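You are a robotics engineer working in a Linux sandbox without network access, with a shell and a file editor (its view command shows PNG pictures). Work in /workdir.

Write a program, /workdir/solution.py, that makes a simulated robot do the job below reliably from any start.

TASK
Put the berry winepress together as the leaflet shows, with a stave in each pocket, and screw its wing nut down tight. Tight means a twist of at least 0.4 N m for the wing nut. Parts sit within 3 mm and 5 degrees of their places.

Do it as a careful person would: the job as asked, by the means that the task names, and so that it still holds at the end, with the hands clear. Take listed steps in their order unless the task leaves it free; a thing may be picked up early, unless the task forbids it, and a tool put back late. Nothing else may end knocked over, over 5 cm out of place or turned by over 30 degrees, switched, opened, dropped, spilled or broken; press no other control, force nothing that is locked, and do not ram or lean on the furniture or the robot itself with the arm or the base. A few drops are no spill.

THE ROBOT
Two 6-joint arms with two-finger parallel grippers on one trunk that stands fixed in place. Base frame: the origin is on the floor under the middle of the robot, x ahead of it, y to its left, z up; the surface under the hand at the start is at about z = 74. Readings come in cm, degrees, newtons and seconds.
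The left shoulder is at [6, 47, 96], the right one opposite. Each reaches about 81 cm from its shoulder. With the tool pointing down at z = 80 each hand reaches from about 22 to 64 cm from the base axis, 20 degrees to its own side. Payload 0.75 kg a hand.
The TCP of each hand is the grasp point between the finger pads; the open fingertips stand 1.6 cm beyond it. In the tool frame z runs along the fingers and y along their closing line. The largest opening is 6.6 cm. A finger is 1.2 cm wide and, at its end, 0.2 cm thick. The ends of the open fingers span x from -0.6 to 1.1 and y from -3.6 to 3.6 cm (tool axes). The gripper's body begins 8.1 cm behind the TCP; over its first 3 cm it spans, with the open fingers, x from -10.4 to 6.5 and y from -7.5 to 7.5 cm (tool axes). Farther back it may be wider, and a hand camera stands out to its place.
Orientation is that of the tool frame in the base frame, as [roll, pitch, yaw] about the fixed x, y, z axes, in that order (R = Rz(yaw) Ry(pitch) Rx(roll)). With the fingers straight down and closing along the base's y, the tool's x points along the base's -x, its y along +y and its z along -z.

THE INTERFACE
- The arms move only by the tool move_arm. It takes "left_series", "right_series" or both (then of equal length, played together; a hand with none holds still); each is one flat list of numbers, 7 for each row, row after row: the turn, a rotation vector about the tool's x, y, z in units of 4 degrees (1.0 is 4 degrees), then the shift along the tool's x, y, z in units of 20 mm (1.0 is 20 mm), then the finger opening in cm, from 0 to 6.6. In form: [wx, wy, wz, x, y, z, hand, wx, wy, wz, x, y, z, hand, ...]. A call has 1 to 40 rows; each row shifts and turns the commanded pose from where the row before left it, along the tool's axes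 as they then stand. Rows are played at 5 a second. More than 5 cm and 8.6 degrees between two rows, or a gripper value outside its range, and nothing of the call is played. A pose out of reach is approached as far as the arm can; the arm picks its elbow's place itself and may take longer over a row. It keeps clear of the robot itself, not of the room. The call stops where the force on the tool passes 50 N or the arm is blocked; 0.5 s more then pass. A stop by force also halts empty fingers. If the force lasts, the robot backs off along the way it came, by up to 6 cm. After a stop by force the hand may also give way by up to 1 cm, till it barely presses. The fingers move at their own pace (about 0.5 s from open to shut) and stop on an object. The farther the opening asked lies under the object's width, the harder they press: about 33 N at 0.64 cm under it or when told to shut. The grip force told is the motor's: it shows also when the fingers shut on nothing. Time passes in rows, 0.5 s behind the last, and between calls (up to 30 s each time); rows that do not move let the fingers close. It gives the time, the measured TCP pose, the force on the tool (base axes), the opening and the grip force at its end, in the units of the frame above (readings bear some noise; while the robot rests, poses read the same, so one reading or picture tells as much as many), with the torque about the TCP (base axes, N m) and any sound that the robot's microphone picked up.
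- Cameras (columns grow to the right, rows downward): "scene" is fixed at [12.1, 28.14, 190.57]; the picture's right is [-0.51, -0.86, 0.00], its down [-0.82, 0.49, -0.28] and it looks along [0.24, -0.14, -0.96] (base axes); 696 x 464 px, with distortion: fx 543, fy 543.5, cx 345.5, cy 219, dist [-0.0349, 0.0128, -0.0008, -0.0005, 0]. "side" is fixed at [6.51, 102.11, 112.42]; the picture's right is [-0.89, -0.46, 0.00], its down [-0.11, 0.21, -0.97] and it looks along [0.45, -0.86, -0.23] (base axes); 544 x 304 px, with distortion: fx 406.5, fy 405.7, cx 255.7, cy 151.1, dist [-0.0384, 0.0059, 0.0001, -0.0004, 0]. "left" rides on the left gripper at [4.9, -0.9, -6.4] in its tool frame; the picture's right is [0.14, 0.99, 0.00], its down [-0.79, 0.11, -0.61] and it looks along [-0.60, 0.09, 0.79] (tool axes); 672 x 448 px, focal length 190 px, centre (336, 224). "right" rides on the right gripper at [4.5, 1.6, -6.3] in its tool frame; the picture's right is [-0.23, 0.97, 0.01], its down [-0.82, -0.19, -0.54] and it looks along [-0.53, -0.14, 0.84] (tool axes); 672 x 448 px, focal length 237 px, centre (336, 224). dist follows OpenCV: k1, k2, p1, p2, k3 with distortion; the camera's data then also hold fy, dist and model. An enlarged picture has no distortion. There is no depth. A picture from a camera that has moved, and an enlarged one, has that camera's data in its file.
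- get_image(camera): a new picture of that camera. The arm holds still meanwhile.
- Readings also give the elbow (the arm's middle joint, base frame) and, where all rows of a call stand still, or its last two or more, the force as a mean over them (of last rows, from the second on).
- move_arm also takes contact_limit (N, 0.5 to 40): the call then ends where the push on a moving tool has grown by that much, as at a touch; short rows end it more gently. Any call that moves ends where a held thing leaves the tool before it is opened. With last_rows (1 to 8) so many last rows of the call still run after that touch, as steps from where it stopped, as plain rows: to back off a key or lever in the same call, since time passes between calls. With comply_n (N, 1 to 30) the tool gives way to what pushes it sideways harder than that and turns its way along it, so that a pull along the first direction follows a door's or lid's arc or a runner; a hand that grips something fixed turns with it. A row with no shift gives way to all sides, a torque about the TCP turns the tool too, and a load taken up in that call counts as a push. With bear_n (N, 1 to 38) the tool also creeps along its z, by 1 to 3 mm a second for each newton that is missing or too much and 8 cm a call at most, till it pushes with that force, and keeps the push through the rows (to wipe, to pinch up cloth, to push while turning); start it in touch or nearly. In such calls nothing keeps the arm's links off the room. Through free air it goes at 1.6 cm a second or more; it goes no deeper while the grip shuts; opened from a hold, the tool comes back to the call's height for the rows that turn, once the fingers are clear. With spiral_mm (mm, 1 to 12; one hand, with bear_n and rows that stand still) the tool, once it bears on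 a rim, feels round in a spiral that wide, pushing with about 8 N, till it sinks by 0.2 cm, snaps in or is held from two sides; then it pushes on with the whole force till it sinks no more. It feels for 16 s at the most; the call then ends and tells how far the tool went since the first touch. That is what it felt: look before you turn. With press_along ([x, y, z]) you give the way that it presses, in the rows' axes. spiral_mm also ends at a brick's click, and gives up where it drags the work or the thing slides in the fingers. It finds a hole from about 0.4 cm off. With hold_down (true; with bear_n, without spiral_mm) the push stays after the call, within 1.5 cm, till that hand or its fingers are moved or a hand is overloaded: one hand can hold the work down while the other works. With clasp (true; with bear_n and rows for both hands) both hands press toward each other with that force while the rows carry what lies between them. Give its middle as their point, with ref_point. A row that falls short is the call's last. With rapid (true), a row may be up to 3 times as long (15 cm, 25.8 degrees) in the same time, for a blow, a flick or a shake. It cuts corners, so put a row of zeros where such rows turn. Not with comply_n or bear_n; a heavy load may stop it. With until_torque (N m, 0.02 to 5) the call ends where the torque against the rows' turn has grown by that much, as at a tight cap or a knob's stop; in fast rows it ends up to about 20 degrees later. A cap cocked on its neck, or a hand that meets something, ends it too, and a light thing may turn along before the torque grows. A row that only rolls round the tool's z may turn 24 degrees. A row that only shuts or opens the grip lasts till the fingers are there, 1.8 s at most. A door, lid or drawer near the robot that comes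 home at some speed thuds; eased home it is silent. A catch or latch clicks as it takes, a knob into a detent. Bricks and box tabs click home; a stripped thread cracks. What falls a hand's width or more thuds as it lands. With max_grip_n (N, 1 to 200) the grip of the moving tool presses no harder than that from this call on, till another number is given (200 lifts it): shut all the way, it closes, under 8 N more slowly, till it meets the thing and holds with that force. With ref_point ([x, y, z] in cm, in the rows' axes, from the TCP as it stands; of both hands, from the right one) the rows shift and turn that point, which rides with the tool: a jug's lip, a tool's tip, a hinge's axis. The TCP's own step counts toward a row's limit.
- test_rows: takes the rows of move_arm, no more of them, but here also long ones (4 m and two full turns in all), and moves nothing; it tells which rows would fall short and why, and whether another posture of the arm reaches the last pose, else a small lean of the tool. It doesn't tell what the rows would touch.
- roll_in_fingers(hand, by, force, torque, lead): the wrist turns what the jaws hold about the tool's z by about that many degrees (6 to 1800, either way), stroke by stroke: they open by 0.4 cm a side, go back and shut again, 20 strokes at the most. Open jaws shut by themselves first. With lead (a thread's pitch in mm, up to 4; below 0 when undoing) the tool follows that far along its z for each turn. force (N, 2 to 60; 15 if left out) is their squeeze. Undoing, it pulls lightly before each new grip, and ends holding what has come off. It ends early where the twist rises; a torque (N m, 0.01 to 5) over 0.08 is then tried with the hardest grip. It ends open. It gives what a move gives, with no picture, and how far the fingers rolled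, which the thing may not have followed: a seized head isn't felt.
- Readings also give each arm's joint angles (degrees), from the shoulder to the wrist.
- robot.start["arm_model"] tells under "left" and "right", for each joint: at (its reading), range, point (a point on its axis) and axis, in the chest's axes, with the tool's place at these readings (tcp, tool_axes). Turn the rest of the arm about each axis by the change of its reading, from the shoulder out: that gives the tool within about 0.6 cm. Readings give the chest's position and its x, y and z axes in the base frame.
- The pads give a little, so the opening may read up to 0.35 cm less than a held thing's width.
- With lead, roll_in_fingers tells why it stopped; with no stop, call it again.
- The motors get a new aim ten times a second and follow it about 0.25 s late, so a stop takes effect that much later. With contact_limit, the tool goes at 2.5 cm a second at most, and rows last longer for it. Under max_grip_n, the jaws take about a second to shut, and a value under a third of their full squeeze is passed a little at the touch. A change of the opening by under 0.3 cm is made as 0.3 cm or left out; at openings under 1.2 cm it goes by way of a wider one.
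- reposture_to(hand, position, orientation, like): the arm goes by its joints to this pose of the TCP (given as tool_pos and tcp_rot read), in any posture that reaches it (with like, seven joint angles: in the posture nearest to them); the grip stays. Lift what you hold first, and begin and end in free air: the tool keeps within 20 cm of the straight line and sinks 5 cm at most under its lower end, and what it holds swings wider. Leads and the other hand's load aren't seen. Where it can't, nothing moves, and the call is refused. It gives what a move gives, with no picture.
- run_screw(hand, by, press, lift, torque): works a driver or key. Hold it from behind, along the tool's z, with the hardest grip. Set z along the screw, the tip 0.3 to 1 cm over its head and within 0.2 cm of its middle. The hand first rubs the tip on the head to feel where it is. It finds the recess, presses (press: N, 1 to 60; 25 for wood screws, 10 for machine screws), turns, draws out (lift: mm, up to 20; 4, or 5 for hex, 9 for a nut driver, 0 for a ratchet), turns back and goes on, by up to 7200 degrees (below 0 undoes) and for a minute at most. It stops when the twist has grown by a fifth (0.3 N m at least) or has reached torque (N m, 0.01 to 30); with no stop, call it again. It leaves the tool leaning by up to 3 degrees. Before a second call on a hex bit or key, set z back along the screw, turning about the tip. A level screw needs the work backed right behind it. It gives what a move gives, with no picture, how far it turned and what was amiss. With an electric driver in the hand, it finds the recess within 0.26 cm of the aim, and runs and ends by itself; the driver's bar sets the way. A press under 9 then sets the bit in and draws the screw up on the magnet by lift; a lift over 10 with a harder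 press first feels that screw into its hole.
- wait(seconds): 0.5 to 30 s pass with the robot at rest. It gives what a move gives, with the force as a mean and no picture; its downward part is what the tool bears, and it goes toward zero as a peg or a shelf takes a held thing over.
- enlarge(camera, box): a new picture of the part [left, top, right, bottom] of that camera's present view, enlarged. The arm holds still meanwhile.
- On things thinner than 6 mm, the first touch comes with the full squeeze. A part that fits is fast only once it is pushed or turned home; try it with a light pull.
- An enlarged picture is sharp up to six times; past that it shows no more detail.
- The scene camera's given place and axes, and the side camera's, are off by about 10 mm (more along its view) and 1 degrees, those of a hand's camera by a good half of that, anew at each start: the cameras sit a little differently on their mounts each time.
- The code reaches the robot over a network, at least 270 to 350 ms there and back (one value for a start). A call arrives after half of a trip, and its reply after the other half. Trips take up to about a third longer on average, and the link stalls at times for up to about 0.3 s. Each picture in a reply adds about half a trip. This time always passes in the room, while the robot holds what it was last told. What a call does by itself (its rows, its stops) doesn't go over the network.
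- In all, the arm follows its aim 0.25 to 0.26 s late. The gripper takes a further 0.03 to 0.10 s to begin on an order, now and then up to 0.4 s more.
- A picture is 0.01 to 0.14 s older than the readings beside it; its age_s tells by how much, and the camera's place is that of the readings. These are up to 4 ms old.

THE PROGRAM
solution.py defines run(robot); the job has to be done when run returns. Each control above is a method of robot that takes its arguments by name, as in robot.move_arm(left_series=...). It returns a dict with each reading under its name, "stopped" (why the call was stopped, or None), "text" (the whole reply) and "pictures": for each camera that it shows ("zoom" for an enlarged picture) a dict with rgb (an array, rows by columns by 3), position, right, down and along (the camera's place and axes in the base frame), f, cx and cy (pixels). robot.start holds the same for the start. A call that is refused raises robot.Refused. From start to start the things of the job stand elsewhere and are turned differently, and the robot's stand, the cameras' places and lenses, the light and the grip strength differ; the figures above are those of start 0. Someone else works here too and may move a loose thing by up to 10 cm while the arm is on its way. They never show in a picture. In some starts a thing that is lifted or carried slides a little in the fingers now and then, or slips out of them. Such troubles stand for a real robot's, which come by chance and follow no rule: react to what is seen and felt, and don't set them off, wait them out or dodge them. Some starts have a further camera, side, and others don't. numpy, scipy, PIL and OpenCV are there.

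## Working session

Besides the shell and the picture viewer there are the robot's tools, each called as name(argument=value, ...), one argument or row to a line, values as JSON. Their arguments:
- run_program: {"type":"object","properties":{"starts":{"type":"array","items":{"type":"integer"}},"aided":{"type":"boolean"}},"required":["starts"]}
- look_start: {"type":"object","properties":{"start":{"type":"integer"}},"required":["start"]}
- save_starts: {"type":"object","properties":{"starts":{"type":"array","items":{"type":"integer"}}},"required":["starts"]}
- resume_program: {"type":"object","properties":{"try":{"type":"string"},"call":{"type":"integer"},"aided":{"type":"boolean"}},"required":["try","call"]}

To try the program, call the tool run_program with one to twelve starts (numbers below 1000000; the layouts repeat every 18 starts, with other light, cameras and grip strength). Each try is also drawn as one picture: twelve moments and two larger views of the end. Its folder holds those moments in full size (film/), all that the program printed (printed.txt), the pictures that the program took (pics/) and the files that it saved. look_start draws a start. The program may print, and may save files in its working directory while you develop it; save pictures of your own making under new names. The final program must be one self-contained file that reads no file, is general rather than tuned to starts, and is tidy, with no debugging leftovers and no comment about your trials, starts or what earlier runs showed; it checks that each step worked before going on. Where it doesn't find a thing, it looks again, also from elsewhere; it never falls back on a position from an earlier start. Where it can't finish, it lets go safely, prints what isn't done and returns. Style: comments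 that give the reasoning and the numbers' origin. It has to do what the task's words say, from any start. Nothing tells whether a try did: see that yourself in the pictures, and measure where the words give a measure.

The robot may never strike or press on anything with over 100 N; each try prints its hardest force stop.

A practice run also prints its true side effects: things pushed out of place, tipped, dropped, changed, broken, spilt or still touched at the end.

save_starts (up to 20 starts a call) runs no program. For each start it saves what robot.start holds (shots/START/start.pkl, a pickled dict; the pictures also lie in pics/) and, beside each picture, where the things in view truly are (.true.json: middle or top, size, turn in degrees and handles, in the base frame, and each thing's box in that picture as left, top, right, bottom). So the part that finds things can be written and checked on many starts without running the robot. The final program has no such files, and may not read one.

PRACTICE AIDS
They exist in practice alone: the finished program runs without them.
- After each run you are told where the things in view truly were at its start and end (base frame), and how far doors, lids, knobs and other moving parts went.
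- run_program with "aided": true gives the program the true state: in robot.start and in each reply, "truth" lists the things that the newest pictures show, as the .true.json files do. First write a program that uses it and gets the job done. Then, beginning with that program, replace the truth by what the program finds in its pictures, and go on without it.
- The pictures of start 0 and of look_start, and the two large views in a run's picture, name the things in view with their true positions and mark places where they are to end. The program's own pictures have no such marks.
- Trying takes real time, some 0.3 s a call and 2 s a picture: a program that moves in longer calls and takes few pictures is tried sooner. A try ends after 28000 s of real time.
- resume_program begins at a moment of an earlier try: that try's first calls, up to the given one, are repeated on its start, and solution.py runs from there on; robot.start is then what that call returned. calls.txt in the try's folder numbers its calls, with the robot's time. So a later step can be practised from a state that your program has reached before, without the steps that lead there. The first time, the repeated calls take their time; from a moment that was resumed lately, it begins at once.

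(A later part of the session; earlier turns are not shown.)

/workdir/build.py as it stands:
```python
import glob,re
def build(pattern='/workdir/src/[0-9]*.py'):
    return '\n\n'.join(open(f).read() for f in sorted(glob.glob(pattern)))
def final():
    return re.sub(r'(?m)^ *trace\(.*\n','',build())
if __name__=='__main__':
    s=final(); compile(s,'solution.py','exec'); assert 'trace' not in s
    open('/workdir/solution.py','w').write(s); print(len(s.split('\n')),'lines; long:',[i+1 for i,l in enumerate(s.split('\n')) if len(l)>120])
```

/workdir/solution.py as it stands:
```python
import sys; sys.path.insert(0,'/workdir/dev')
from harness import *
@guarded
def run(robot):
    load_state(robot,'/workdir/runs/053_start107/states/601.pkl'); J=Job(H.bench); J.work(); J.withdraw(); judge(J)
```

```bash
cd /workdir && cat src/80_skills.py src/85_nut.py
```

```text
# --------------------------------------------------------------------------
# Skills: taking a part, seeing how it sits in the fingers, putting it in.
# --------------------------------------------------------------------------

# Places of the left hand from which its camera watches the other's work: one out of
# that one's reach, and two that see the press some 30 degrees farther round.
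POSTS = np.array([(30, 42, 106), (54, 46, 102), (24, 20, 108)])


class Fitter:
    """One hand works while the other's camera watches from the side."""

    def __init__(self, bench):
        self.bench = bench

    def watch(self, arm, T, post=POSTS[0]):
        """Parks an arm with its camera on the pose T."""
        place = post * np.sign(arm.shoulder)
        sight = T[:3, 3] - place
        tilt = np.arctan2(norm(sight[:2]), -sight[2])
        q = np.clip(arm.posture(pose(rot_z(bearing(sight)) @ rot_y(np.pi - tilt), place)), LOWEST, HIGHEST)
        worker = apply(self.bench.other(arm).tool(), np.outer([0, -HAND], UP))
        if norm(q - arm.goal) > 0.3 and norm(worker - place).min() > 26:      # each hand is 13 cm round
            self.bench.travel(arm, q, 3)
            arm.fingers(WIDE)
        if arm.correction is None:      # from so far off, the calibrated camera still errs by up to 0.3 cm
            arm.correction = self.bench.correction(arm, 1)

    def rise(self, arm):
        """Lifts the hand straight up until its load and its open fingers are clear of everything."""
        T, points = arm.tool(arm.goal), np.vstack([arm.points(), arm.hand.points(WIDE)])
        heights = np.arange(0, self.bench.relief(BERTH).depth(T, points) + BERTH + 1, 0.5)
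        reachable = leeway(arm.posture(shifted(T, heights[:, None] * UP))) > min(leeway(arm.goal), 0) - 3 * DEG
        if reachable[1:2].any():
            arm.line(shifted(T, heights[np.logical_and.accumulate(reachable)].max() * UP))

    def peer(self, arm, T, thing):
        """Goes to the tool pose T or, where the camera of a leaning hand would look past the
        thing, as far back from there and dipped as brings it into the picture."""
        ahead, relief = unit(T[:3, 2] * [1, 1, 0]), self.bench.relief(BERTH)
        q = arm.posture(T)
        for back in range(2, 16, 2):
            _, down, along = apply(inv(arm.camera(q)) @ thing.T, thing.body.centre)
            V = pose(rot_of(np.cross(UP, ahead) * 2 * back * DEG) @ T[:3, :3], T[:3, 3] - back * ahead)
            farther = arm.posture(shifted(V, max(relief.depth(V, arm.points()) + BERTH, 0) * UP))
            if -down < 0.7 * along or leeway(farther) < 0:      # the pictures end at 0.95 or more
                break
            q = farther
        self.bench.travel(arm, q)

    def look(self, arm, thing, guesses, slack):
        """Fits a thing to close-ups by both hands' cameras, which see it from two sides.
        Each guess is tried with a wide and a narrow search, as the wide one may
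        take an edge for its near neighbour."""
        views = [camera.view(surroundings(thing.body, guesses[0], 1.5)) for camera in (arm, self.bench.other(arm))]
        others, best = self.bench.scenery(views[0], thing), Fit(guesses[0])
        for T in guesses:
            fits = [refine(views, thing.body, T, slack, others, reaches) for reaches in (NEAR, NEAR[-3:])]
            best = max(best, *fits, key=lambda fit: fit.score)
            if best.score > FOUND:
                break
        trace("fit", "look", views, thing.body, best, others)
        if best.score < 0.2:        # over two views, a wrong fit finds a tenth of the edges, a right one a third
            raise Trouble(f"the {thing.name} is not seen where it should be")
        return best

    def group(self, thing):
        """The things that move as one with a thing, and their body in the frame of the first."""
        bench = self.bench
        for rack in bench.standing():
            if rack.name == "rack":
                slots = (rack.T @ slot_poses(bench.scale))[:, :3, 3]
                staves = [stave for stave in bench.standing(rack) if norm(slots - stave.T[:3, 3]).min() < 0.7]
                if thing in (rack, *staves):
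                    return [rack, *staves], loaded_rack_body(bench.scale, [inv(rack.T) @ stave.T for stave in staves])
        return [thing], thing.body

    def sight(self, arm, thing):
        """Corrects a thing's pose from a close-up by the hand that is about to take it."""
        things, body = self.group(thing)
        T = things[0].T
        within = [inv(T) @ member.T for member in things]
        view = arm.view(surroundings(body, T, 2))
        others = self.bench.scenery(view, *things)
        level = pose(T[:3, :3].T, body.centre)
        slack = about(level, [0.8, 0.8, 0.1, 0.004, 0.004, 0.06])
        fit = refine([view], body, sweep(view, body, T, 1.4, others)[1], slack, others, prior=T)
        trace("fit", "take", [view], body, fit, others)
        fit = perched(view, body, fit, others) or fit
        trace("  moved by", untwist(inv(T) @ fit.T))
        for member in things:
            member.T = None
        T = fit.T if fit.score > SEEN else self.bench.search(things[0].name, body)
        for member, place in zip(things, within):
            member.T = None if T is None else T @ place
        if T is not fit.T:
            raise Trouble(f"the {thing.name} was no longer in its place")

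    def grip(self, move):
        """Grips a thing.  Gives False, with nothing touched, if a closer look calls for a new plan."""
        bench, arm, thing, grasp = self.bench, move.arm, move.thing, move.grasp
        self.watch(bench.other(arm), move.place.T)
        thing.T, arm.opening = move.pose, WIDE
        self.peer(arm, shifted(move.pose @ grasp.T, move.lift * UP), thing)
        if move.place.holds(thing):
            self.check(arm, thing, thing.T)
        else:
            self.sight(arm, thing)
        T = thing.T @ grasp.T
        if norm((T - move.pose @ grasp.T)[:3, 3]) > 0.6 or move.place.has(thing):
            return False
        bench.travel(arm, arm.posture(shifted(T, move.lift * UP)))
        arm.opening = grasp.opening
        for height in (2.2, 0):
            arm.line(shifted(T, height * UP), 0.5 + height / 4)
            arm.settle(shifted(T, height * UP), PAD, 0.12)
        width = arm.fingers(0)
        trace("  gripped", width, round(grasp.width, 2), arm.miss(T, PAD))
        if not -0.45 < width - grasp.width < 0.3:       # the pads give by up to 0.35 cm
            arm.fingers(grasp.opening)
            raise Trouble(f"the fingers missed the {thing.name}")
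        hold = inv(arm.tool()) @ thing.T
        arm.load, arm.grasp = thing, grasp
        arm.hold = shifted(hold, -apply(hold @ grasp.T, PAD) * [0, 1, 0])       # the fingers centre it
        return True

    def lift(self, arm):
        """Lifts the load.  If it lies with its edge under the tray, it comes out sideways first."""
        bench, thing, T = self.bench, arm.load, arm.tool(arm.goal)
        points = apply(inv(bench.base.T) @ thing.T, thing.body.points) / bench.scale
        under = TRAY_RADIUS + 0.4 - norm(points[:, :2]).min()
        if under > 0 and points[:, 2].min() < 1:
            T = shifted(T, under * unit((thing.T - bench.base.T)[:3, 3]) + 0.15 * UP)
            arm.line(T, 0.3)
        arm.line(shifted(T, 2 * UP), 0.4)
        self.rise(arm)

    def inspect_hold(self, arm, posts=()):
        """Measures how the load sits in the fingers, from further posts too while its
        foot is unsure.  Gives how far that was from where it was thought to be."""
        tool, foot = arm.tool(), arm.hold[:3, 3]
        slack = about(inv(arm.hold) @ pose(p=PAD), [0.4, 0.1, 0.4, 0.04, 0.1, 0.04])
        swings = pose(rot_y(np.array([0, -15, 15, -30, 30, -45, 45]) * DEG), PAD) @ pose(p=-PAD)
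        guesses = np.vstack([shifted(tool @ swings @ arm.hold, -sunk * UP) for sunk in (0, 0.7, 1.4, 2.1)])
        fit = self.look(arm, arm.load, guesses, slack)
        for post in posts:
            if fit.spread[:2].max() > 0.11:     # a third of what the chamfers take in
                self.watch(self.bench.other(arm), fit.T, post)
                fit = min(fit, self.look(arm, arm.load, [fit.T], slack), key=lambda fit: fit.spread[:2].max())
        trace("  slid", untwist(pose(p=-PAD) @ inv(tool) @ fit.T @ inv(arm.hold) @ pose(p=PAD)) / [1, 1, 1, DEG, DEG, DEG], round(fit.score, 2), fit.spread[:3])
        arm.hold = inv(tool) @ fit.T
        arm.grasp = arm.grasp.as_held(arm.hold)
        return norm(arm.hold[:3, 3] - foot)

    def spot_for(self, arm, stance=np.eye(4)):
        """The free place on the table that is easiest to serve with the load as it is held."""
        planner, spots = Planner(self.bench, arm.load, [arm], [arm.grasp]), self.bench.spots(arm.load)
        for spot in spots:
            spot.poses = spot.poses @ stance
        return min(spots, key=lambda spot: planner.access(spot, False).cost.min())

    def bring(self, arm, place):
        """Carries the load over a place.  Gives its pose there, and how far above that to let go."""
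        planned = None
        while planned is not arm.grasp:
            planned = arm.grasp
            access = Planner(self.bench, arm.load, [arm], [planned]).access(place, False)
            cost, T, lift, fall = (x[0, 0] for x in access)
            if not np.isfinite(cost):
                raise Trouble(f"the {arm.load.name} cannot be put down as it is held")
            self.bench.travel(arm, arm.posture(shifted(T @ planned.T, lift * UP)))
            self.inspect_hold(arm)
        trace("  over place: lift %.1f fall %.2f" % (lift, fall))
        return T, fall

    def lower(self, arm, T, entry, height):
        """Lowers the load into its counterpart, to a height above the pose T."""
        def go(z, step):
            tool = shifted(T, z * UP) @ inv(arm.hold)
            arm.line(tool, step)
            return tool, arm.hold[:3, 3]

        def foot():
            return (arm.tool() @ arm.hold - T)[:3, 3]

        for _ in range(4):
            aim = entry + 0.5
            arm.settle(*go(aim + 0.8, 0.8), 0.3)
            arm.settle(*go(aim, 0.3))
            if self.inspect_hold(arm, POSTS[1:] if entry else ()) > 0.1:
                arm.settle(*go(aim, 0.3))
            # Sliding freely, the arm lags by 0.5 cm at most.  At 0.8 cm it presses with some 9 N.
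            while foot()[2] > height + 0.15 and foot()[2] - aim < 0.8:
                aim -= min(foot()[2] - height, 1.6)
                go(aim, 0.12 if foot()[2] > entry else 0.3)
                trace("  down", round(aim, 2), foot(), arm.reading("force"))
            if foot()[2] - aim > 0.4:
                go(foot()[2] - 0.25, 1)     # or the hand would spring down as it lets go
            self.inspect_hold(arm)
            if norm(foot()[:2]) < 0.4 and foot()[2] < np.clip(entry - 0.35, 0.3, height + 2):
                return
        raise Trouble(f"the {arm.load.name} does not go in")

    def check(self, arm, thing, T):
        """Lifts the hand off a thing that should be at the pose T, and looks at where it is."""
        thing.T = T
        self.rise(arm)
        arm.fingers(WIDE)
        self.peer(arm, arm.tool(arm.goal), thing)
        thing.T = None      # lost, unless it is seen
        thing.T = self.look(arm, thing, shifted(T, np.outer([0, 1, 2], UP)), [0.2, 0.2, 0.5, 0.04, 0.04, 0.04]).T
        trace("  sits", untwist(inv(T) @ thing.T) / [1, 1, 1, DEG, DEG, DEG])

    def let_go(self, arm, T):
        thing = arm.load
        arm.fingers(arm.grasp.release)
        arm.load = None
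        self.check(arm, thing, T)

    def put(self, arm, place):
        T, fall = self.bring(arm, place)
        self.lower(arm, T, place.entry, fall if place.entry else -0.3)      # on the table, until it touches
        self.let_go(arm, T)

    def press(self, arm, place):
        """Presses home and centres a load that has stuck short of its seat."""
        T = min(place.poses[place.costs == 0], key=lambda T: norm(turn_of(inv(T) @ arm.load.T)))
        aim = tool = T @ inv(arm.hold)
        for push in (0, 8, 16, 4, 0, 0):        # the hoop, which fits tightest, goes home under 7 to 15 N
            arm.follow([arm.posture(aim)], push)
            trace("  pressed", push, arm.miss(tool, PAD), arm.miss(tool, arm.hold[:3, 3]), arm.reading("force"))
            aim = shifted(aim, -np.clip(0.6 * arm.miss(tool, arm.hold[:3, 3]), -0.12, 0.12) * [1, 1, 0])
        place.within = min(place.within + 0.025, 0.28)      # what pressing does not better may use up the reserve
        self.let_go(arm, T)
# --------------------------------------------------------------------------
# The wing nut.  So far out, a leaning hand cannot go round with it, so it is
# started in the fingers, run down with a fingertip on its wings, and gripped
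# again for the last twist.
# --------------------------------------------------------------------------

PITCH = 0.175       # cm a turn
TIGHT = 1.1         # N m as read: the 0.4 asked for, up to 0.3 of friction in the reading, and a reserve


class Nut:
    """The wing nut on its way down the spindle."""

    def __init__(self, fitter, seat):
        self.fitter, self.bench, self.seat = fitter, fitter.bench, seat
        self.thing, self.rim_grasps = self.bench.named("wing nut")[0], rim_grasps(self.bench.scale)

    def height(self):
        return self.thing.T[2, 3] - self.seat.T[2, 3]

    def on_spindle(self):
        return self.thing.T is not None and norm((self.thing.T - self.seat.T)[:2, 3]) < 0.4

    def stand_up(self, arm):
        """Stands up a fallen nut that is held by the faces of its hub.  A hand cannot lie flat on
        the table, so it rests the nut on the rim of its foot, 35 degrees from upright, and draws
        back.  The nut balances at 45 degrees, and so sinks onto its foot."""
        self.fitter.inspect_hold(arm)
        ahead = unit(arm.hold[2, :3] * [1, 1, 0])
        aslant = pose(rot_of(35 * DEG * np.cross(UP, ahead)), 1.5 * self.bench.scale * np.sin(35 * DEG) * UP)
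        T = self.fitter.bring(arm, self.fitter.spot_for(arm, aslant))[0]
        self.fitter.lower(arm, T, 0, -0.1)
        arm.fingers(arm.grasp.release)
        arm.load = self.thing.T = None
        arm.line(arm.tool(arm.goal) @ pose(p=-3.5 * UP), 0.25)
        self.fitter.rise(arm)

    def start(self, arm):
        """Sets the held nut on the spindle, whose cone takes 0.37 cm of it, and turns
        it on under a light push, as far as the arm goes with ease."""
        fitter, turns = self.fitter, np.arange(45, -61, -3) * DEG
        poses = shifted(fitter.bring(arm, self.seat)[0], (self.seat.entry - 0.37) * UP) @ pose(rot_z(turns))
        costs = sum(strain(arm.posture(shifted(poses, z * UP) @ inv(arm.hold))) for z in (0, 2))
        easy = (costs < min(costs[turns == 0]) + 4) | (turns == 0)
        stretches = np.cumsum(~easy)
        poses = poses[easy & (stretches == stretches[turns == 0])]
        arm.line(shifted(poses[0], 2 * UP) @ inv(arm.hold))
        fitter.lower(arm, shifted(poses[0], -UP), 1.55, 0.8)
        postures = arm.posture(poses @ inv(arm.hold))
        arm.follow(postures, 4)
        arm.follow(postures[-1:])
        trace("  nut turned", (arm.tool() @ arm.hold - poses[0])[:3, 3], len(poses) * 3)
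        fitter.let_go(arm, poses[-1])

    def look(self, arm, yaw):
        """Measures the nut's pose, given about where its wings point."""
        thing = self.thing
        guesses = pose(rot_z(yaw + np.array([0, -25, 25, -50, 50, -75, 75]) * DEG), thing.T[:3, 3])
        thing.T = None      # lost, unless it is seen
        thing.T = self.fitter.look(arm, thing, guesses, [0.1, 0.1, 0.2, 0.01, 0.01, 0.2]).T
        trace("  nut height %.3f yaw %.1f" % (self.height(), yaw_of(thing.T) / DEG))

    def plan_stroke(self, arm, centre):
        """The sense (1 is clockwise), the angles about the centre and the tool's poses of a stroke
        that leaves the wings in line with the arm.  On the table it may go either way round."""
        away, s, relief = bearing(centre - arm.shoulder), self.bench.scale, self.bench.relief(0.4, self.thing)
        tip, options = np.array([3.4 * s, 0, (-1 if self.thing.has_fallen() else -0.2) * s]), []
        for sense, tilt in product((1,) if self.on_spindle() else (1, -1), (30, 36, 42, 48)):
            # The fingers push from 16 degrees behind the wing's middle, and come down 30 degrees behind it.
            first = (sense * (bearing(self.thing.T[:3, 0]) - away) - 25 * DEG) % np.pi + 55 * DEG
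            angles = away + sense * np.append(np.arange(first, 17 * DEG, -8 * DEG), 15 * DEG)
            way = pose(rot_z(away) @ rot_y(np.pi - tilt * DEG), centre + rot_z(angles) @ tip) @ pose(p=-TIP * UP)
            cost = strain(arm.posture(shifted(way, 3 * UP))).max() + tilt / 12 + first
            if np.isfinite(cost) and (self.on_spindle() or relief.depth(way, arm.hand.points(0)).max() < 0):
                options.append((cost, sense, angles, way))
        if not options:
            raise Trouble("the wing nut is out of reach")
        return min(options, key=lambda option: option[0])[1:]

    def stroke(self, step):
        """With shut fingers, pushes a wing on the half circle that leads away from
        the arm.  Gives whether the nut went along all the way."""
        bench, centre = self.bench, apply(self.thing.T, 2.4 * self.bench.scale * UP)
        arm = min(bench.arms, key=lambda arm: norm(centre - arm.shoulder))
        sense, angles, way = self.plan_stroke(arm, centre)
        self.fitter.watch(bench.other(arm), self.thing.T)
        arm.opening = 0
        bench.travel(arm, arm.posture(shifted(way[0], 3.5 * UP)), 1.0)
        arm.line(way[0], 0.6)
        arm.settle(way[0], TIP * UP, 0.2)
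        for k in range(1, len(way), step):
            arm.follow(arm.posture(way[k:k + step]))
            reached = bearing(apply(arm.tool(), TIP * UP) - centre)
            lag, force = sense * wrap(reached - angles[k:k + step][-1]), norm(arm.reading("force"))
            trace("  push", round(reached / DEG) % 360, "lag %.1f force %.0f" % (lag / DEG, force))
            # A free nut holds the fingers back by 7 degrees at most, and friction reads as up to 28 N.
            free = lag < 14 * DEG and force < 36
            if not free:
                break
        back = way[np.abs(wrap(angles - reached - sense * 8 * DEG)).argmin()]
        arm.line(back)
        arm.line(shifted(back, 3.5 * UP))
        if self.on_spindle():
            self.look(arm, reached - 16 * DEG)
        else:
            self.thing.T = None     # on the table it slides as it turns
        return free

    def twist(self):
        """Grips the hub and turns it clockwise.  Where the pads slip, the fingers come
        to bear on the wings 40 degrees on.  Gives whether the nut got tight."""
        bench, s, options = self.bench, self.bench.scale, []
        turns = np.arange(24, -121, -4) * DEG
        poses = pose(rot_z(yaw_of(self.thing.T)), self.seat.T[:3, 3] + max(self.height(), 0) * UP)
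        for arm, tilt, half in product(bench.arms, (24, 33, 41, 48), (0, np.pi)):
            grasp = Grasp(s * UP, half, tilt * DEG, 0, 3 * s, WIDE, 0)
            way = poses @ pose(rot_z(turns)) @ grasp.T
            costs = strain(arm.posture(way)) + strain(arm.posture(shifted(way, 4.5 * UP)))
            for k in np.flatnonzero(np.isfinite(costs) & (turns > -56 * DEG)):
                end = k + np.logical_and.accumulate(np.isfinite(costs[k:])).sum()
                short = max(turns[end - 1] / DEG + 76, 0) + 3 * max(7 - (end - k), 0)
                options.append((costs[k] + grasp.cost + abs(turns[k] / DEG + 16) / 8 + short / 2, arm, way[k:end]))
        if not options:
            raise Trouble("neither hand can grip the wing nut")
        _, arm, way = min(options, key=lambda option: option[0])
        trace("  twist", arm.name, round(_, 1), len(way))
        self.fitter.watch(bench.other(arm), self.thing.T)
        arm.fingers(WIDE)
        bench.travel(arm, arm.posture(shifted(way[0], 4.5 * UP)))
        arm.line(way[0], 0.5)
        arm.settle(way[0], PAD, 0.15)
        arm.fingers(0)
        for T in way[1:]:
            arm.line(T, 0.3)
            torque = arm.reading("ft_torque")[2]
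            trace("  torque", torque, arm.reading("force"), arm.width())
            if torque > TIGHT:
                break
        arm.fingers(WIDE)
        self.fitter.rise(arm)
        self.look(arm, yaw_of(self.thing.T) - 15 * DEG)
        return torque > TIGHT

    def screw(self):
        """Runs the nut down and tightens it."""
        for _ in range(int(2 * max(self.height(), 0) / PITCH) + 8):
            # Small steps over the last turn and a half let the fingers meet the seat gently.
            if not self.stroke(1 if self.height() < 1.5 * PITCH else 8) and self.twist():
                if self.height() > 0.3:
                    raise Trouble("the wing nut binds above its seat")
                return
        raise Trouble("the wing nut does not get tight")
```

```bash
cd /workdir && cat src/90_run.py; cat dev/harness.py
```

```text
# --------------------------------------------------------------------------
# The job.
# --------------------------------------------------------------------------

# The leaflet's steps, with the height of each part's underside over the table.
STACK = {"drain disc": DECK, "stave": POCKET_FLOOR, "hoop": POCKET_FLOOR + STAVE_LENGTH - 1.35,
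         "pressing plate": DECK + 1.8, "spacer block": DECK + 5.4, "thrust collar": DECK + 8.0, "wing nut": DECK + 9.2}

# A picture or a plan with nothing usable in it can make the arithmetic fail; that is met like any other trouble.
SETBACKS = (Trouble, ArithmeticError, IndexError, ValueError, cv2.error)


class Job:
    """Decides each move anew from where the parts were last seen, so that it can go on after any trouble."""

    def __init__(self, bench):
        self.bench, self.fitter = bench, Fitter(bench)
        s, self.seats = bench.scale, {}
        for name, height in STACK.items():
            T = shifted(bench.base.T, s * height * UP)
            if name == "stave":
                poses = T @ pose(rot_z(np.arange(18, 360, 36) * DEG)) @ pose(rot_z(90 * DEG), (s * POCKET_RADIUS, 0, 0))
                self.seats[name] = [Place(T, 2, s * (DECK - height), 1.45 * s, 3 * DEG) for T in poses]
            elif name == "hoop":
                self.seats[name] = [Place(T, 2, 1.3 * s, 0.3)]
            else:
                self.seats[name] = [Place(T, 24, s * (SPINDLE_TOP - height), 2.0)]
        self.grasps = {name: grasps_for(name, s) for name in STACK}
        self.nut, self.tight, self.presses = Nut(self.fitter, self.seats["wing nut"][0]), False, 0

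    def empty_seats(self, name):
        if name == "wing nut" and self.nut.on_spindle():
            return []
        return [seat for seat in self.seats[name] if not any(map(seat.has, self.bench.named(name)))]

    def loose(self, name):
        return [thing for thing in self.bench.named(name) if not any(seat.has(thing) for seat in self.seats[name])]

    def find(self, thing):
        """Searches for a lost part.  It may have fallen into a seat, or back into its rack.
        In a seat it is taken to stand high, so that it gets looked at and pressed home."""
        bench = self.bench
        nests = [shifted(seat.T, 0.3 * UP) for seat in self.empty_seats(thing.name)]
        if thing.name == "stave":
            nests += [T for rack in bench.standing() if rack.name == "rack" for T in rack.T @ slot_poses(bench.scale)]
        taken = np.array([other.T[:3, 3] for other in bench.standing()])
        thing.T = bench.search(thing.name, nests=[T for T in nests if norm(taken - T[:3, 3]).min() > 0.7])

    def set_down(self, arm):
        """Stands a load on the table, if need be without seeing how it is held.
        What cannot be stood up as it is held goes back to where it lay."""
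        thing, spot = arm.load, self.fitter.spot_for(arm)
        access = Planner(self.bench, thing, [arm], [arm.grasp]).access(spot, False)
        tool = (access.pose[0, 0] if np.isfinite(access.cost[0, 0]) else thing.T) @ arm.grasp.T
        try:
            self.fitter.put(arm, spot)
        except Trouble:
            if arm.load is not None and not arm.has_lost_load():
                self.bench.travel(arm, arm.posture(shifted(tool, 8 * UP)))
                arm.line(tool)
                arm.fingers(WIDE)
            arm.load = thing.T = None

    def free_hands(self):
        """After a step that did not work: leaves both hands empty, open and clear of everything."""
        for arm in self.bench.arms:
            if arm.has_lost_load():
                arm.load.T, arm.load = None, None
            if arm.load is not None:
                self.fitter.rise(arm)
                self.set_down(arm)
            elif arm.opening == 0:
                arm.fingers(arm.width() + 0.6)
            self.fitter.rise(arm)
            arm.fingers(WIDE)

    def plan(self, name):
        """The next move for a kind of part."""
        bench, seats, grasps = self.bench, self.empty_seats(name), self.grasps[name]
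        for thing in bench.things:
            if thing.T is None and thing.name in STACK:
                self.find(thing)
        things = [thing for thing in self.loose(name) if thing.T is not None]
        if not things:
            raise Trouble(f"a {name} is not to be found")
        if name == "wing nut" and things[0].has_fallen():
            return self.plan_grip(seats[0], things[0], self.nut.rim_grasps)
        planner = Planner(bench, things[0], bench.arms, grasps)
        sources = [planner.access(place_of(thing), True) for thing in things]
        # Staves are shared out so that each pocket gets one that an arm can bring there, and
        # the pocket that has most to lose once its neighbours are filled comes first.
        filled = copy(bench)
        filled.things = bench.things + [Thing(name, bench.kit[name], seat.T) for seat in seats]
        taking = np.array([source.cost for source in sources]) + [grasp.cost for grasp in grasps]
        now, later = (np.minimum([(taking + p.access(seat, False).cost).min((1, 2)) for seat in seats], 40)
                      for p in (planner, Planner(filled, things[0], bench.arms, grasps)))
        pairs = linear_sum_assignment(now + 0.3 * np.minimum(later - now, 8))
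        k, t = (index[(later - 0.9 * now)[pairs].argmax()] for index in pairs)
        move = planner.first_move(things[t], sources[t], seats[k], bench.spots(things[t]) if now[k, t] > 16 else [])
        trace("PLAN", name, self.seats[name].index(seats[k]), "%.1f" % move.cost, move.arm.name, move.grasp.tag, "" if move.place is seats[k] else move.place.T[:3, 3])
        return move

    def plan_grip(self, seat, thing, grasps):
        """The grip on a stuck or fallen part, at the side that stands highest."""
        bench, moves = self.bench, []
        planner = Planner(bench, thing, bench.arms, grasps)
        for T in place_of(thing).poses:
            access = planner.access(Place(T, 1), True)
            for (a, g), cost in np.ndenumerate(access.cost):
                higher = T[2, :2] @ apply(grasps[g].T, PAD)[:2]
                cost += grasps[g].cost - 20 * higher        # 0.2 cm of height outweigh an awkward posture
                moves.append(Move(cost, thing, bench.arms[a], grasps[g], T, access.lift[a, g], seat))
        move = min(moves, key=lambda move: move.cost)
        trace("PRESS", thing.name, "%.1f" % move.cost, move.arm.name, move.grasp.tag, apply(inv(seat.T) @ move.pose @ move.grasp.T, PAD))
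        return move

    def review(self):
        """Looks at whether all staves still stand in their pockets, as the hoop will hide them."""
        for arm in self.bench.arms:
            self.fitter.watch(arm, self.seats["hoop"][0].T)
        for stave in self.bench.named("stave"):
            T, stave.T = stave.T, None
            fit = self.fitter.look(arm, stave, shifted(T, np.outer([0, 1, 2], UP)), [0.1, 0.1, 0.5, 0.02, 0.02, 0.02])
            if fit.score > FOUND:
                stave.T = T if norm((fit.T - T)[:3, 3]) < 0.3 else fit.T      # it was measured from closer by

    def steps_left(self):
        return [name for name in STACK if self.empty_seats(name) or name == "wing nut" and not self.tight]

    def advance(self, name):
        """Makes one move toward getting a kind of part in place."""
        trace("state", self)
        if not self.empty_seats(name):
            self.nut.screw()
            self.tight = True
            hoop = self.bench.named("hoop")[0]      # it has play, and the fingers have worked close to it since
            self.fitter.check(self.bench.arms[0], hoop, hoop.T)
            return
        stuck = [pair for pair in product(self.empty_seats(name), self.loose(name)) if Place.holds(*pair)]
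        # What four pushes have not brought home is taken out and put in anew.
        self.presses = self.presses + 1 if stuck and self.presses < 4 else 0
        if name == "hoop" and not stuck:
            self.review()
            name = self.steps_left()[0]
        move = self.plan_grip(*stuck[0], self.grasps[name]) if self.presses else self.plan(name)
        if not np.isfinite(move.cost):
            if name != "wing nut":
                move.thing.T = None     # it may have been seen wrongly
                raise Trouble(f"no hand can bring the {name} to its place")
            self.nut.stroke(8)      # far out, it can be gripped only with its wings in line with the arm
            return
        try:
            self.carry_out(move)
        except Trouble:
            move.grasp.cost += 1.5      # so that a grasp which keeps failing gives way to another
            raise

    def carry_out(self, move):
        """Grips the part, and presses it home or takes it to the move's place."""
        if not self.fitter.grip(move):
            return
        if self.presses:
            return self.fitter.press(move.arm, move.place)
        self.fitter.lift(move.arm)
        if move.place is self.nut.seat:
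            return self.nut.stand_up(move.arm) if move.thing.has_fallen() else self.nut.start(move.arm)
        self.fitter.put(move.arm, move.place)

    def work(self):
        """Goes on through troubles, within reason: if all goes well, the job takes 17 moves."""
        troubles, troubled = Counter(), False
        for _ in range(100):
            stage = sum(len(self.empty_seats(name)) for name in STACK)
            if not self.steps_left() or troubles[stage] > 7:
                break
            try:
                if troubled:
                    self.free_hands()
                troubled = False
                self.advance(self.steps_left()[0])
            except SETBACKS as trouble:
                trace("TROUBLE", trouble)
                print(f"A step did not work: {trouble}.")
                troubles[stage], troubled = troubles[stage] + 1, True

    def withdraw(self):
        """Sets down what is still held and draws both arms up."""
        for _ in range(3):
            try:
                self.free_hands()
                return self.bench.fold()
            except SETBACKS as trouble:
                print(f"The hands did not get clear: {trouble}.")


def run(robot):
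    bench = Bench(robot)
    for _ in range(2):
        try:
            bench.survey()
            break
        except SETBACKS as trouble:
            print(f"The survey did not work: {trouble}.")
    else:
        print("Nothing is put together.")
        return
    job = Job(bench)
    job.work()
    job.withdraw()
    trace("END", job)
    left = job.steps_left()
    print(f"Not done: {', '.join(left)}." if left else "The press is together and its nut is tight.")
# development wrapper: runs src with a trace that logs and draws
import sys; sys.path.insert(0,'/workdir/dev')
import dv, time, traceback
from dv import *
class H: log=None; truth=None; n=0; fits=[]; bench=None; calls=0; miss=[]; t=0; keep=False
def say(*a):
    if H.log is None: H.log=open('trace.txt','w')
    if H.miss: m=H.miss; H.miss=[]; say('   settle',len(m),m[0],m[-1])
    print('[%d]'%H.calls,*a,file=H.log,flush=True)
def trace(kind,*a):
    if kind=='picture':
        H.calls+=1
        if a[1].get('truth'): H.truth=a[1]['truth']
    elif kind=='call':
        H.calls+=1; r=a[2]; H.t=r['time_s']
        extra=[l for l in r['text'].split('\n') if not l.startswith(('left_','right_','time_s','chest','left joints','right joints','stops so far'))]
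        if r['stopped'] or extra: say('!!',a[0],extra,[r[h+'_force'] for h in SHOULDERS])
    elif kind=='fit':
        tag,views,body,fit,others=a; H.n+=1; os.makedirs('fits',exist_ok=True)
        name=([k for k,b in H.bench.kit.items() if b is body]+['?'])[0]
        say('  fit',H.n,tag,name,'%.2f'%fit.score,fit.count,fit.T[:3,3],'yaw %.1f lean %.1f'%(yaw_of(fit.T)/DEG,lean_of(fit.T)/DEG),'sd',fit.spread[:3])
        ims=[cv2.resize(draw(v,body,fit.T,others,txt='%d %s %.2f'%(H.n,tag,fit.score)),(672,448)) for v in views]
        cv2.imwrite('fits/%03d.jpg'%H.n,np.hstack(ims)[...,::-1])
        if H.keep: pickle.dump(dict(tag=tag,name=name,body=body,s=H.bench.scale,T=fit.T,others=others,views=[(dict(rgb=v.rgb,f=v.f,cx=v.middle[0]+.5,cy=v.middle[1]+.5),v.T,v.q) for v in views]),open('fits/%03d.pkl'%H.n,'wb'))
    elif kind=='miss': H.miss.append(a[0])
    elif kind=='candidate': pass
    elif kind=='bench': H.bench=a[0]
    elif kind=='grasp': a[0].tag=a[1]
    elif kind=='travel':
        if a[1]>0: say('  travel',a[0].name,'crowding %.1f'%a[1],a[2:])
    elif kind=='calibrated':
        x=a[0]; say('calibrated',x[:3],'yaw %.1f scale %.4f left %.2f n %d'%(x[3]/DEG,x[4],a[1],a[2]))
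        for e in x[5:].reshape(2,-1): say('   ',e[:6]/DEG,e[6:9],e[9:12]/DEG,e[12:15],e[15:]/DEG)
    elif kind=='state': H.bench=a[0].bench; save_state(None)
    elif kind=='TROUBLE' and not isinstance(a[0],Trouble): say('TROUBLE Error',traceback.format_exc())
    elif kind=='END': judge(a[0])
    else: say(kind,*a)
def judge(J):
    b=J.bench; b.scene.view(); out=[]; ds=[]
    for t in H.truth or []:
        if t['name'] in J.seats:
            c=b.kit[t['name']].centre; ds.append((t,min((t['centre']-apply(s.T,c) for s in J.seats[t['name']]),key=norm)))
    if not ds: return say('END t',H.t,J.steps_left())
    m=np.median([d for t,d in ds if t['name']!='stave' and norm(d)<2]or[0],0)
    for t,d in ds:
        tilt=min(t['tilt'],180-t['tilt'])
        if norm(d-m)>.2 or tilt>3: out.append('%s %.2f %d'%(t['name'],norm(d-m),tilt))
    say('END t',H.t,J.steps_left(),len(ds),m,out)
dv.trace=trace
def save_state(job):
    b=H.bench; robot=b.link.robot; b.link.robot=None; rd=b.link.reading; b.link.reading=None
    pt=[(t,t.patch,t.mapped_at) for t in b.things]
    for t in b.things: t.patch=t.mapped_at=None
    if getattr(b,'chart',None): b.chart.rgb=b.chart.looks=None
    os.makedirs('states',exist_ok=True); pickle.dump((job,b,robot.start['pictures'],H.calls),open('states/%d.pkl'%H.calls,'wb'))
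    for t,p,m in pt: t.patch,t.mapped_at=p,m
    b.link.robot=robot; b.link.reading=rd; say('state saved at t',H.t)
def upgrade(b):
    c=b.chart; c.top=c.bare|widened(np.isfinite(cast([(t.body,t.T) for t in b.standing()],c.eye,c.places.reshape(-1,3)-c.eye)[0]).reshape(c.bare.shape),2)
def load_state(robot,path):
    job,b,pics,H.calls=pickle.load(open(path,'rb')); robot.start['pictures']=pics
    b.link.robot=robot; b.link.reading=robot.wait(seconds=.5); H.calls+=1; H.bench=b
    b.kit=kit_bodies(b.scale)
    for t in b.things: t.body=b.kit[t.name]
    for a in b.arms: a.hand=Hand(a.mount[:3,3]); a.trim=np.zeros((2,6)); a.correction=None
    if not hasattr(b.chart,'top'):
        import glob; b0=pickle.load(open(min(glob.glob(os.path.dirname(path)+'/*.pkl'),key=lambda p:int(os.path.basename(p)[:-4])),'rb'))[1]; upgrade(b0); b.chart=b0.chart; b.add('spout',b.base.T)
    return job
def guarded(f):
    def run(robot):
        try: f(robot)
        except Exception: say(traceback.format_exc()); print('EXC',traceback.format_exc()[-150:])
    return run
H.drop_at=None
def with_drops(when):
    """when(thing) gives the delay after which a lifted thing is let slip, or None"""
    send0,lift0=Arm.send,Fitter.lift
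    def lift(self,arm):
        d=when(arm.load); H.drop_at=None if d is None else H.t+d
        lift0(self,arm)
    def send(self,rows):
        if self.load is not None and H.drop_at is not None:
            k=max(int((H.drop_at-H.t-.5)/.2),0)
            if k<len(rows):
                H.drop_at=None; w=min(self.width()+.7,WIDE); rows=rows+[[0]*7]*2
                rows=rows[:k]+[r[:6]+[w] for r in rows[k:k+2]]+[[0]*6+[w]]*3
                self.link.call('move_arm',**{self.name+'_series':np.ravel(rows).tolist()})
                say('INJECT',self.load.name,(self.tool()@self.hold)[:3,3]); self.forget_command(); self.opening=w
                self.grasp=copy(self.grasp); self.grasp.width=99
                raise Trouble('injected')
        send0(self,rows)
    Arm.send,Fitter.lift=send,lift
def true_of(name,b):
    return [t for t in H.truth if t['name']==name]
```

resume_program(
  try="053_start107",
  call=601,
  aided=true,
)

```text
start 107: the program ran to its end; ended at 1878 s after 296 calls; force stops 0; side effects: none; picture: runs/055_start107/film.png
truly, at the start (base frame, cm): stave middle [48.6, 34.7, 78.6], turned 74.0 degrees; stave middle [47.5, 31.0, 78.6], turned 74.0 degrees; stave middle [46.5, 27.2, 78.6], turned 74.0 degrees; stave middle [45.4, 23.4, 78.6], turned 74.0 degrees; stave middle [44.3, 19.6, 78.6], turned -105.0 degrees; stave middle [47.6, -17.7, 78.6], turned 47.0 degrees; stave middle [44.7, -20.4, 78.6], turned 43.0 degrees; stave middle [41.9, -23.1, 78.6], turned -135.0 degrees; stave middle [39.0, -25.8, 78.6], turned 43.0 degrees; stave middle [36.2, -28.5, 78.6], turned 43.0 degrees; drain disc middle [58.3, 50.0, 74.8], turned -104.0 degrees; pressing plate middle [65.8, -31.9, 75.6], turned 177.0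 degrees; spacer block middle [32.3, -7.7, 75.2], turned 97.0 degrees; thrust collar middle [42.2, -44.2, 74.5], turned 63.0 degrees; hoop middle [58.9, 28.3, 75.6], turned 98.0 degrees; wing nut middle [67.5, -13.6, 75.5], turned 69.0 degrees
truly, at the end (base frame, cm): stave middle [61.0, 4.9, 81.1], turned -46.0 degrees; stave middle [58.3, 6.4, 81.1], turned 170.0 degrees; stave middle [55.3, 6.0, 81.1], turned -154.0 degrees; stave middle [53.1, 3.9, 81.1], turned 61.0 degrees; stave middle [61.7, -0.8, 81.1], turned -118.0 degrees; stave middle [56.5, -3.2, 81.1], turned 170.0 degrees; stave middle [52.5, 0.9, 81.1], turned 97.0 degrees; stave middle [62.2, 2.3, 81.1], turned -82.0 degrees; stave middle [53.8, -1.8, 81.1], turned -47.0 degrees; stave middle [59.5, -2.8, 81.1], turned -154.0 degrees; drain disc middle [57.3, 1.5, 80.3], turned 167.0 degrees; pressing plate middle [57.3, 1.6, 82.9], turned -89.0 degrees; spacer block middle [57.4, 1.6, 85.9], turned 162.0 degrees; thrust collar middle [57.4, 1.7, 87.8], turned -9.0 degrees; hoop middle [57.5, 1.5, 85.6], turned 79.0 degrees; wing nut middle [57.4, 1.6, 90.1], turned -23.0 degrees
```

```bash
cd /workdir && cut -c1-170 runs/055_start107/trace.txt | head -70; echo ...; tail -12 runs/055_start107/trace.txt | cut -c1-170; cat runs/055_start107/printed.txt
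```

```text
[602] state saved at t 0
[608]   fit 1 examine wing nut 0.14 190 [57.76  0.89 88.28] yaw 4.1 lean 0.0 sd [0.07 0.12 1.39]
[608]   fit 2 perched wing nut 0.13 164 [57.95  0.42 89.62] yaw 4.8 lean 19.2 sd [0.16 0.23 0.84]
[609]   fit 3 examine wing nut 0.16 193 [ 64.02 -10.69  73.34] yaw 37.7 lean 0.0 sd [0.08 0.45 2.55]
[609]   fit 4 perched wing nut 0.18 198 [ 63.27 -11.1   74.73] yaw 35.3 lean 22.3 sd [0.4  0.14 0.91]
[610]   fit 5 examine wing nut 0.10 197 [ 62.61 -11.54  73.43] yaw -7.5 lean 0.0 sd [0.27 0.47 2.79]
[610]   fit 6 perched wing nut 0.17 189 [ 63.79 -12.25  75.08] yaw 0.4 lean 19.2 sd [0.39 0.12 0.89]
[611]   fit 7 examine wing nut 0.07 190 [ 23.24 -35.02  74.51] yaw 84.3 lean 0.0 sd [1.33 0.79 3.43]
[611]   fit 8 perched wing nut 0.08 178 [ 22.2  -34.65  76.36] yaw 83.8 lean 16.2 sd [0.67 0.1  0.84]
[612]   fit 9 examine wing nut 0.02 196 [37.43 39.74 74.  ] yaw 96.2 lean 0.0 sd [0.98 0.48 3.66]
[612]   fit 10 perched wing nut 0.03 175 [37.61 39.47 75.37] yaw 95.5 lean 18.1 sd [0.32 0.39 0.92]
[613]   fit 11 examine wing nut 0.07 182 [ 71.85 -65.76  74.86] yaw -29.3 lean 0.0 sd [1.15 1.32 2.82]
[613]   fit 12 perched wing nut 0.08 178 [ 70.31 -65.37  76.68] yaw -28.3 lean 22.1 sd [0.67 0.51 0.62]
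[614]   fit 13 examine wing nut 0.08 189 [ 22.49 -40.01  74.58] yaw 82.0 lean 0.0 sd [1.51 0.72 3.36]
[614]   fit 14 perched wing nut 0.09 183 [ 22.51 -38.85  75.99] yaw 78.2 lean 19.6 sd [0.73 0.13 0.76]
[615]   fit 15 examine wing nut 0.72 163 [ 65.81 -12.75  76.09] yaw 24.8 lean 90.1 sd [0.32 0.92 0.18]
[615] PRESS wing nut -12.6 right (0, 24, 1, 2.4, 0) [  9.46 -12.42 -12.1 ]
[618]   fit 16 anchor base 0.57 511 [57.65  1.63 74.06] yaw -10.3 lean 0.1 sd [0.09 0.09 0.07]
[621]   fit 17 take wing nut 0.66 175 [ 65.83 -12.92  75.46] yaw 24.0 lean 90.0 sd [0.06 0.08 0.04]
[621]   moved by [-0.05 -0.02 -0.03 -0.    0.01  0.  ]
[628]    settle 5 [-0.23  0.09  0.  ] [-0.02  0.    0.  ]
[628]   gripped 2.34 2.38 [-0.03 -0.01 -0.  ]
[632]   fit 18 look wing nut 0.76 105 [ 65.71 -13.07  77.67] yaw 25.8 lean 90.2 sd [0.06 0.1  0.04]
[632]   slid [ 0.03  0.01 -0.01 -0.16 -1.09 -0.08] 0.76 [0.06 0.1  0.04]
[635]   fit 19 look wing nut 0.81 267 [ 45.95 -40.02  78.75] yaw 31.9 lean 35.6 sd [0.05 0.08 0.05]
[635]   slid [ 0.01 -0.   -0.07 -0.44 -0.62 -0.16] 0.81 [0.05 0.08 0.05]
[635]   over place: lift 4.0 fall 0.00
[640]    settle 3 [-0.09 -0.04 -0.16] [-0.11  0.04 -0.17]
[640]   fit 20 look wing nut 0.81 261 [ 45.88 -39.9   75.15] yaw 30.0 lean 35.3 sd [0.06 0.07 0.04]
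[640]   slid [-0.01  0.02 -0.02 -0.38  0.04 -0.11] 0.81 [0.06 0.07 0.04]
[641]   down 0.08 [ 0.   -0.01  0.09] [-6.7, 1.9, 5.0]
[642]   down -0.11 [-0.05  0.02 -0.06] [-10.7, 2.3, 5.2]
[644]   fit 21 look wing nut 0.83 257 [ 45.94 -39.89  74.79] yaw 29.9 lean 34.9 sd [0.06 0.08 0.04]
[644]   slid [-0.01 -0.01 -0.02 -0.02  0.08  0.18] 0.83 [0.06 0.08 0.04]
[647] state saved at t 1409.6
[652]   fit 22 examine wing nut 0.11 161 [57.76  0.88 88.19] yaw 4.3 lean 0.0 sd [0.07 0.11 1.3 ]
[652]   fit 23 perched wing nut 0.14 181 [57.81  0.99 89.44] yaw 4.0 lean 1.0 sd [0.14 0.1  0.82]
[653]   fit 24 examine wing nut 0.90 191 [ 45.93 -40.57  73.37] yaw 27.1 lean 0.1 sd [0.25 0.31 0.93]
[653] PLAN wing nut 0 6.1 right (20, 41, 0, 2.9, 1) 
[656]   fit 25 anchor base 0.58 512 [57.65  1.65 74.04] yaw -10.3 lean 0.1 sd [0.09 0.09 0.07]
[659]   fit 26 take wing nut 0.84 170 [ 45.91 -40.36  73.95] yaw -153.1 lean 0.0 sd [0.06 0.04 0.05]
[659]   moved by [ 0.08  0.   -0.04  0.    0.   -0.  ]
[663]    settle 2 [-0.09 -0.02  0.03] [-0.07  0.    0.05]
[663]   gripped 2.84 2.94 [-0.05  0.02  0.  ]
[668]   fit 27 look wing nut 0.47 243 [57.64  1.69 92.39] yaw 19.5 lean 0.4 sd [0.06 0.05 0.04]
[668]   slid [ 0.21  0.    0.18 -0.05  0.79  0.32] 0.47 [0.06 0.05 0.04]
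[668]   over place: lift 4.0 fall 0.00
[673]    settle 2 [-0.03 -0.09 -0.15] [ 0.04 -0.06 -0.27]
[673]   fit 28 look wing nut 0.50 250 [57.69  1.64 90.79] yaw 41.0 lean 0.2 sd [0.06 0.05 0.04]
[673]   slid [-0.18  0.01 -0.17 -0.06 -0.28 -0.13] 0.5 [0.06 0.05 0.04]
[676]    settle 2 [ 0.01 -0.14 -0.44] [-0.06  0.02  0.08]
[676]   down 0.72 [-0.   -0.02  0.75] [11.4, 7.8, 6.6]
[678]   fit 29 look wing nut 0.49 251 [57.64  1.66 89.54] yaw 41.0 lean 0.3 sd [0.06 0.05 0.04]
[678]   slid [-0.02  0.02 -0.01  0.05  0.27 -0.38] 0.49 [0.06 0.05 0.04]
[680]   nut turned [ 0.02 -0.   -0.25] 39
[685]   fit 30 look wing nut 0.55 360 [57.66  1.64 89.5 ] yaw 4.8 lean 0.2 sd [0.05 0.04 0.03]
[685]   sits [ 0.01 -0.03 -0.26  0.21 -0.07  0.08]
[685] state saved at t 1498.6
[689]   fit 31 anchor base 0.61 492 [57.66  1.69 74.  ] yaw -10.3 lean 0.1 sd [0.07 0.12 0.07]
[693]    settle 1 [0.03 0.01 0.35] [0.03 0.01 0.35]
[693]   push 341 lag 7.7 force 28
[697]   fit 32 look wing nut 0.62 308 [57.65  1.71 89.45] yaw -32.0 lean 0.1 sd [0.04 0.04 0.03]
[697]   nut height 0.917 yaw -32.0
[700]    settle 1 [-0.    0.01  0.08] [-0.    0.01  0.08]
[700]   push 118 lag 3.8 force 21
[701]   push 50 lag -0.2 force 24
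[702]   push 352 lag 5.5 force 28
[703]   push 344 lag 9.9 force 27
[707]   fit 33 look wing nut 0.60 314 [57.66  1.72 89.37] yaw -28.8 lean 0.1 sd [0.04 0.04 0.03]
[707]   nut height 0.837 yaw -28.8
...
[877]    settle 1 [0.05 0.08 0.09] [0.05 0.08 0.09]
[877]   torque 0.49 [18.5, -20.8, -3.0] 2.8
[878]   torque 0.68 [15.2, -18.1, -1.8] 2.8
[879]   torque 0.8 [18.5, -18.2, -1.4] 2.82
[880]   torque 0.62 [16.5, -16.8, -2.5] 2.84
[881]   torque 0.88 [1.6, -5.0, -4.0] 2.88
[882]   torque 1.3 [-17.4, 9.4, -1.0] 2.88
[886]   fit 44 look wing nut 0.66 339 [57.65  1.7  88.48] yaw -22.7 lean 0.0 sd [0.04 0.04 0.03]
[886]   nut height -0.053 yaw -22.7
[890]   fit 45 look hoop 0.69 721 [57.76  1.62 83.85] yaw -11.2 lean 0.0 sd [0.03 0.04 0.03]
[890]   sits [ 0.01 -0.1  -0.01  0.05 -0.   -0.99]
[897] END t 1877.2 [] 15 [-0.25 -0.07 -0.12] []
```

```bash
cd /workdir && python build.py && cp solution.py dev/built_055.py && cat dev/full.py && cp dev/full.py solution.py; cat sm.sh tr.sh
```

```text
1989 lines; long: []
import sys; sys.path.insert(0,'/workdir/dev')
from harness import *
run=guarded(dv.run)
#!/bin/bash
for d in runs/$1*; do echo "== $d"; grep -E "TROUBLE|!!|PRESS|END|Error|crowding ([2-9]|[1-9][0-9])|PLAN.*\] *$" $d/trace.txt | grep -v '!!.*held thing' | cut -c1-130 | head -12; echo $(grep -B1 "  twist" $d/trace.txt | cut -d']' -f2) n=$(grep -c torque $d/trace.txt) $(grep -A40 "  twist" $d/trace.txt | grep -B1 "nut height" | grep -v fit| cut -d']' -f2) $(grep torque $d/trace.txt | tail -1); done
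#!/bin/bash
# last N lines of a trace without fits and tracebacks
grep -E '^\[' runs/$1/trace.txt | grep -vE "fit [0-9]+ look|state saved|Traceback" | tail -n ${2:-20} | cut -c1-150
```

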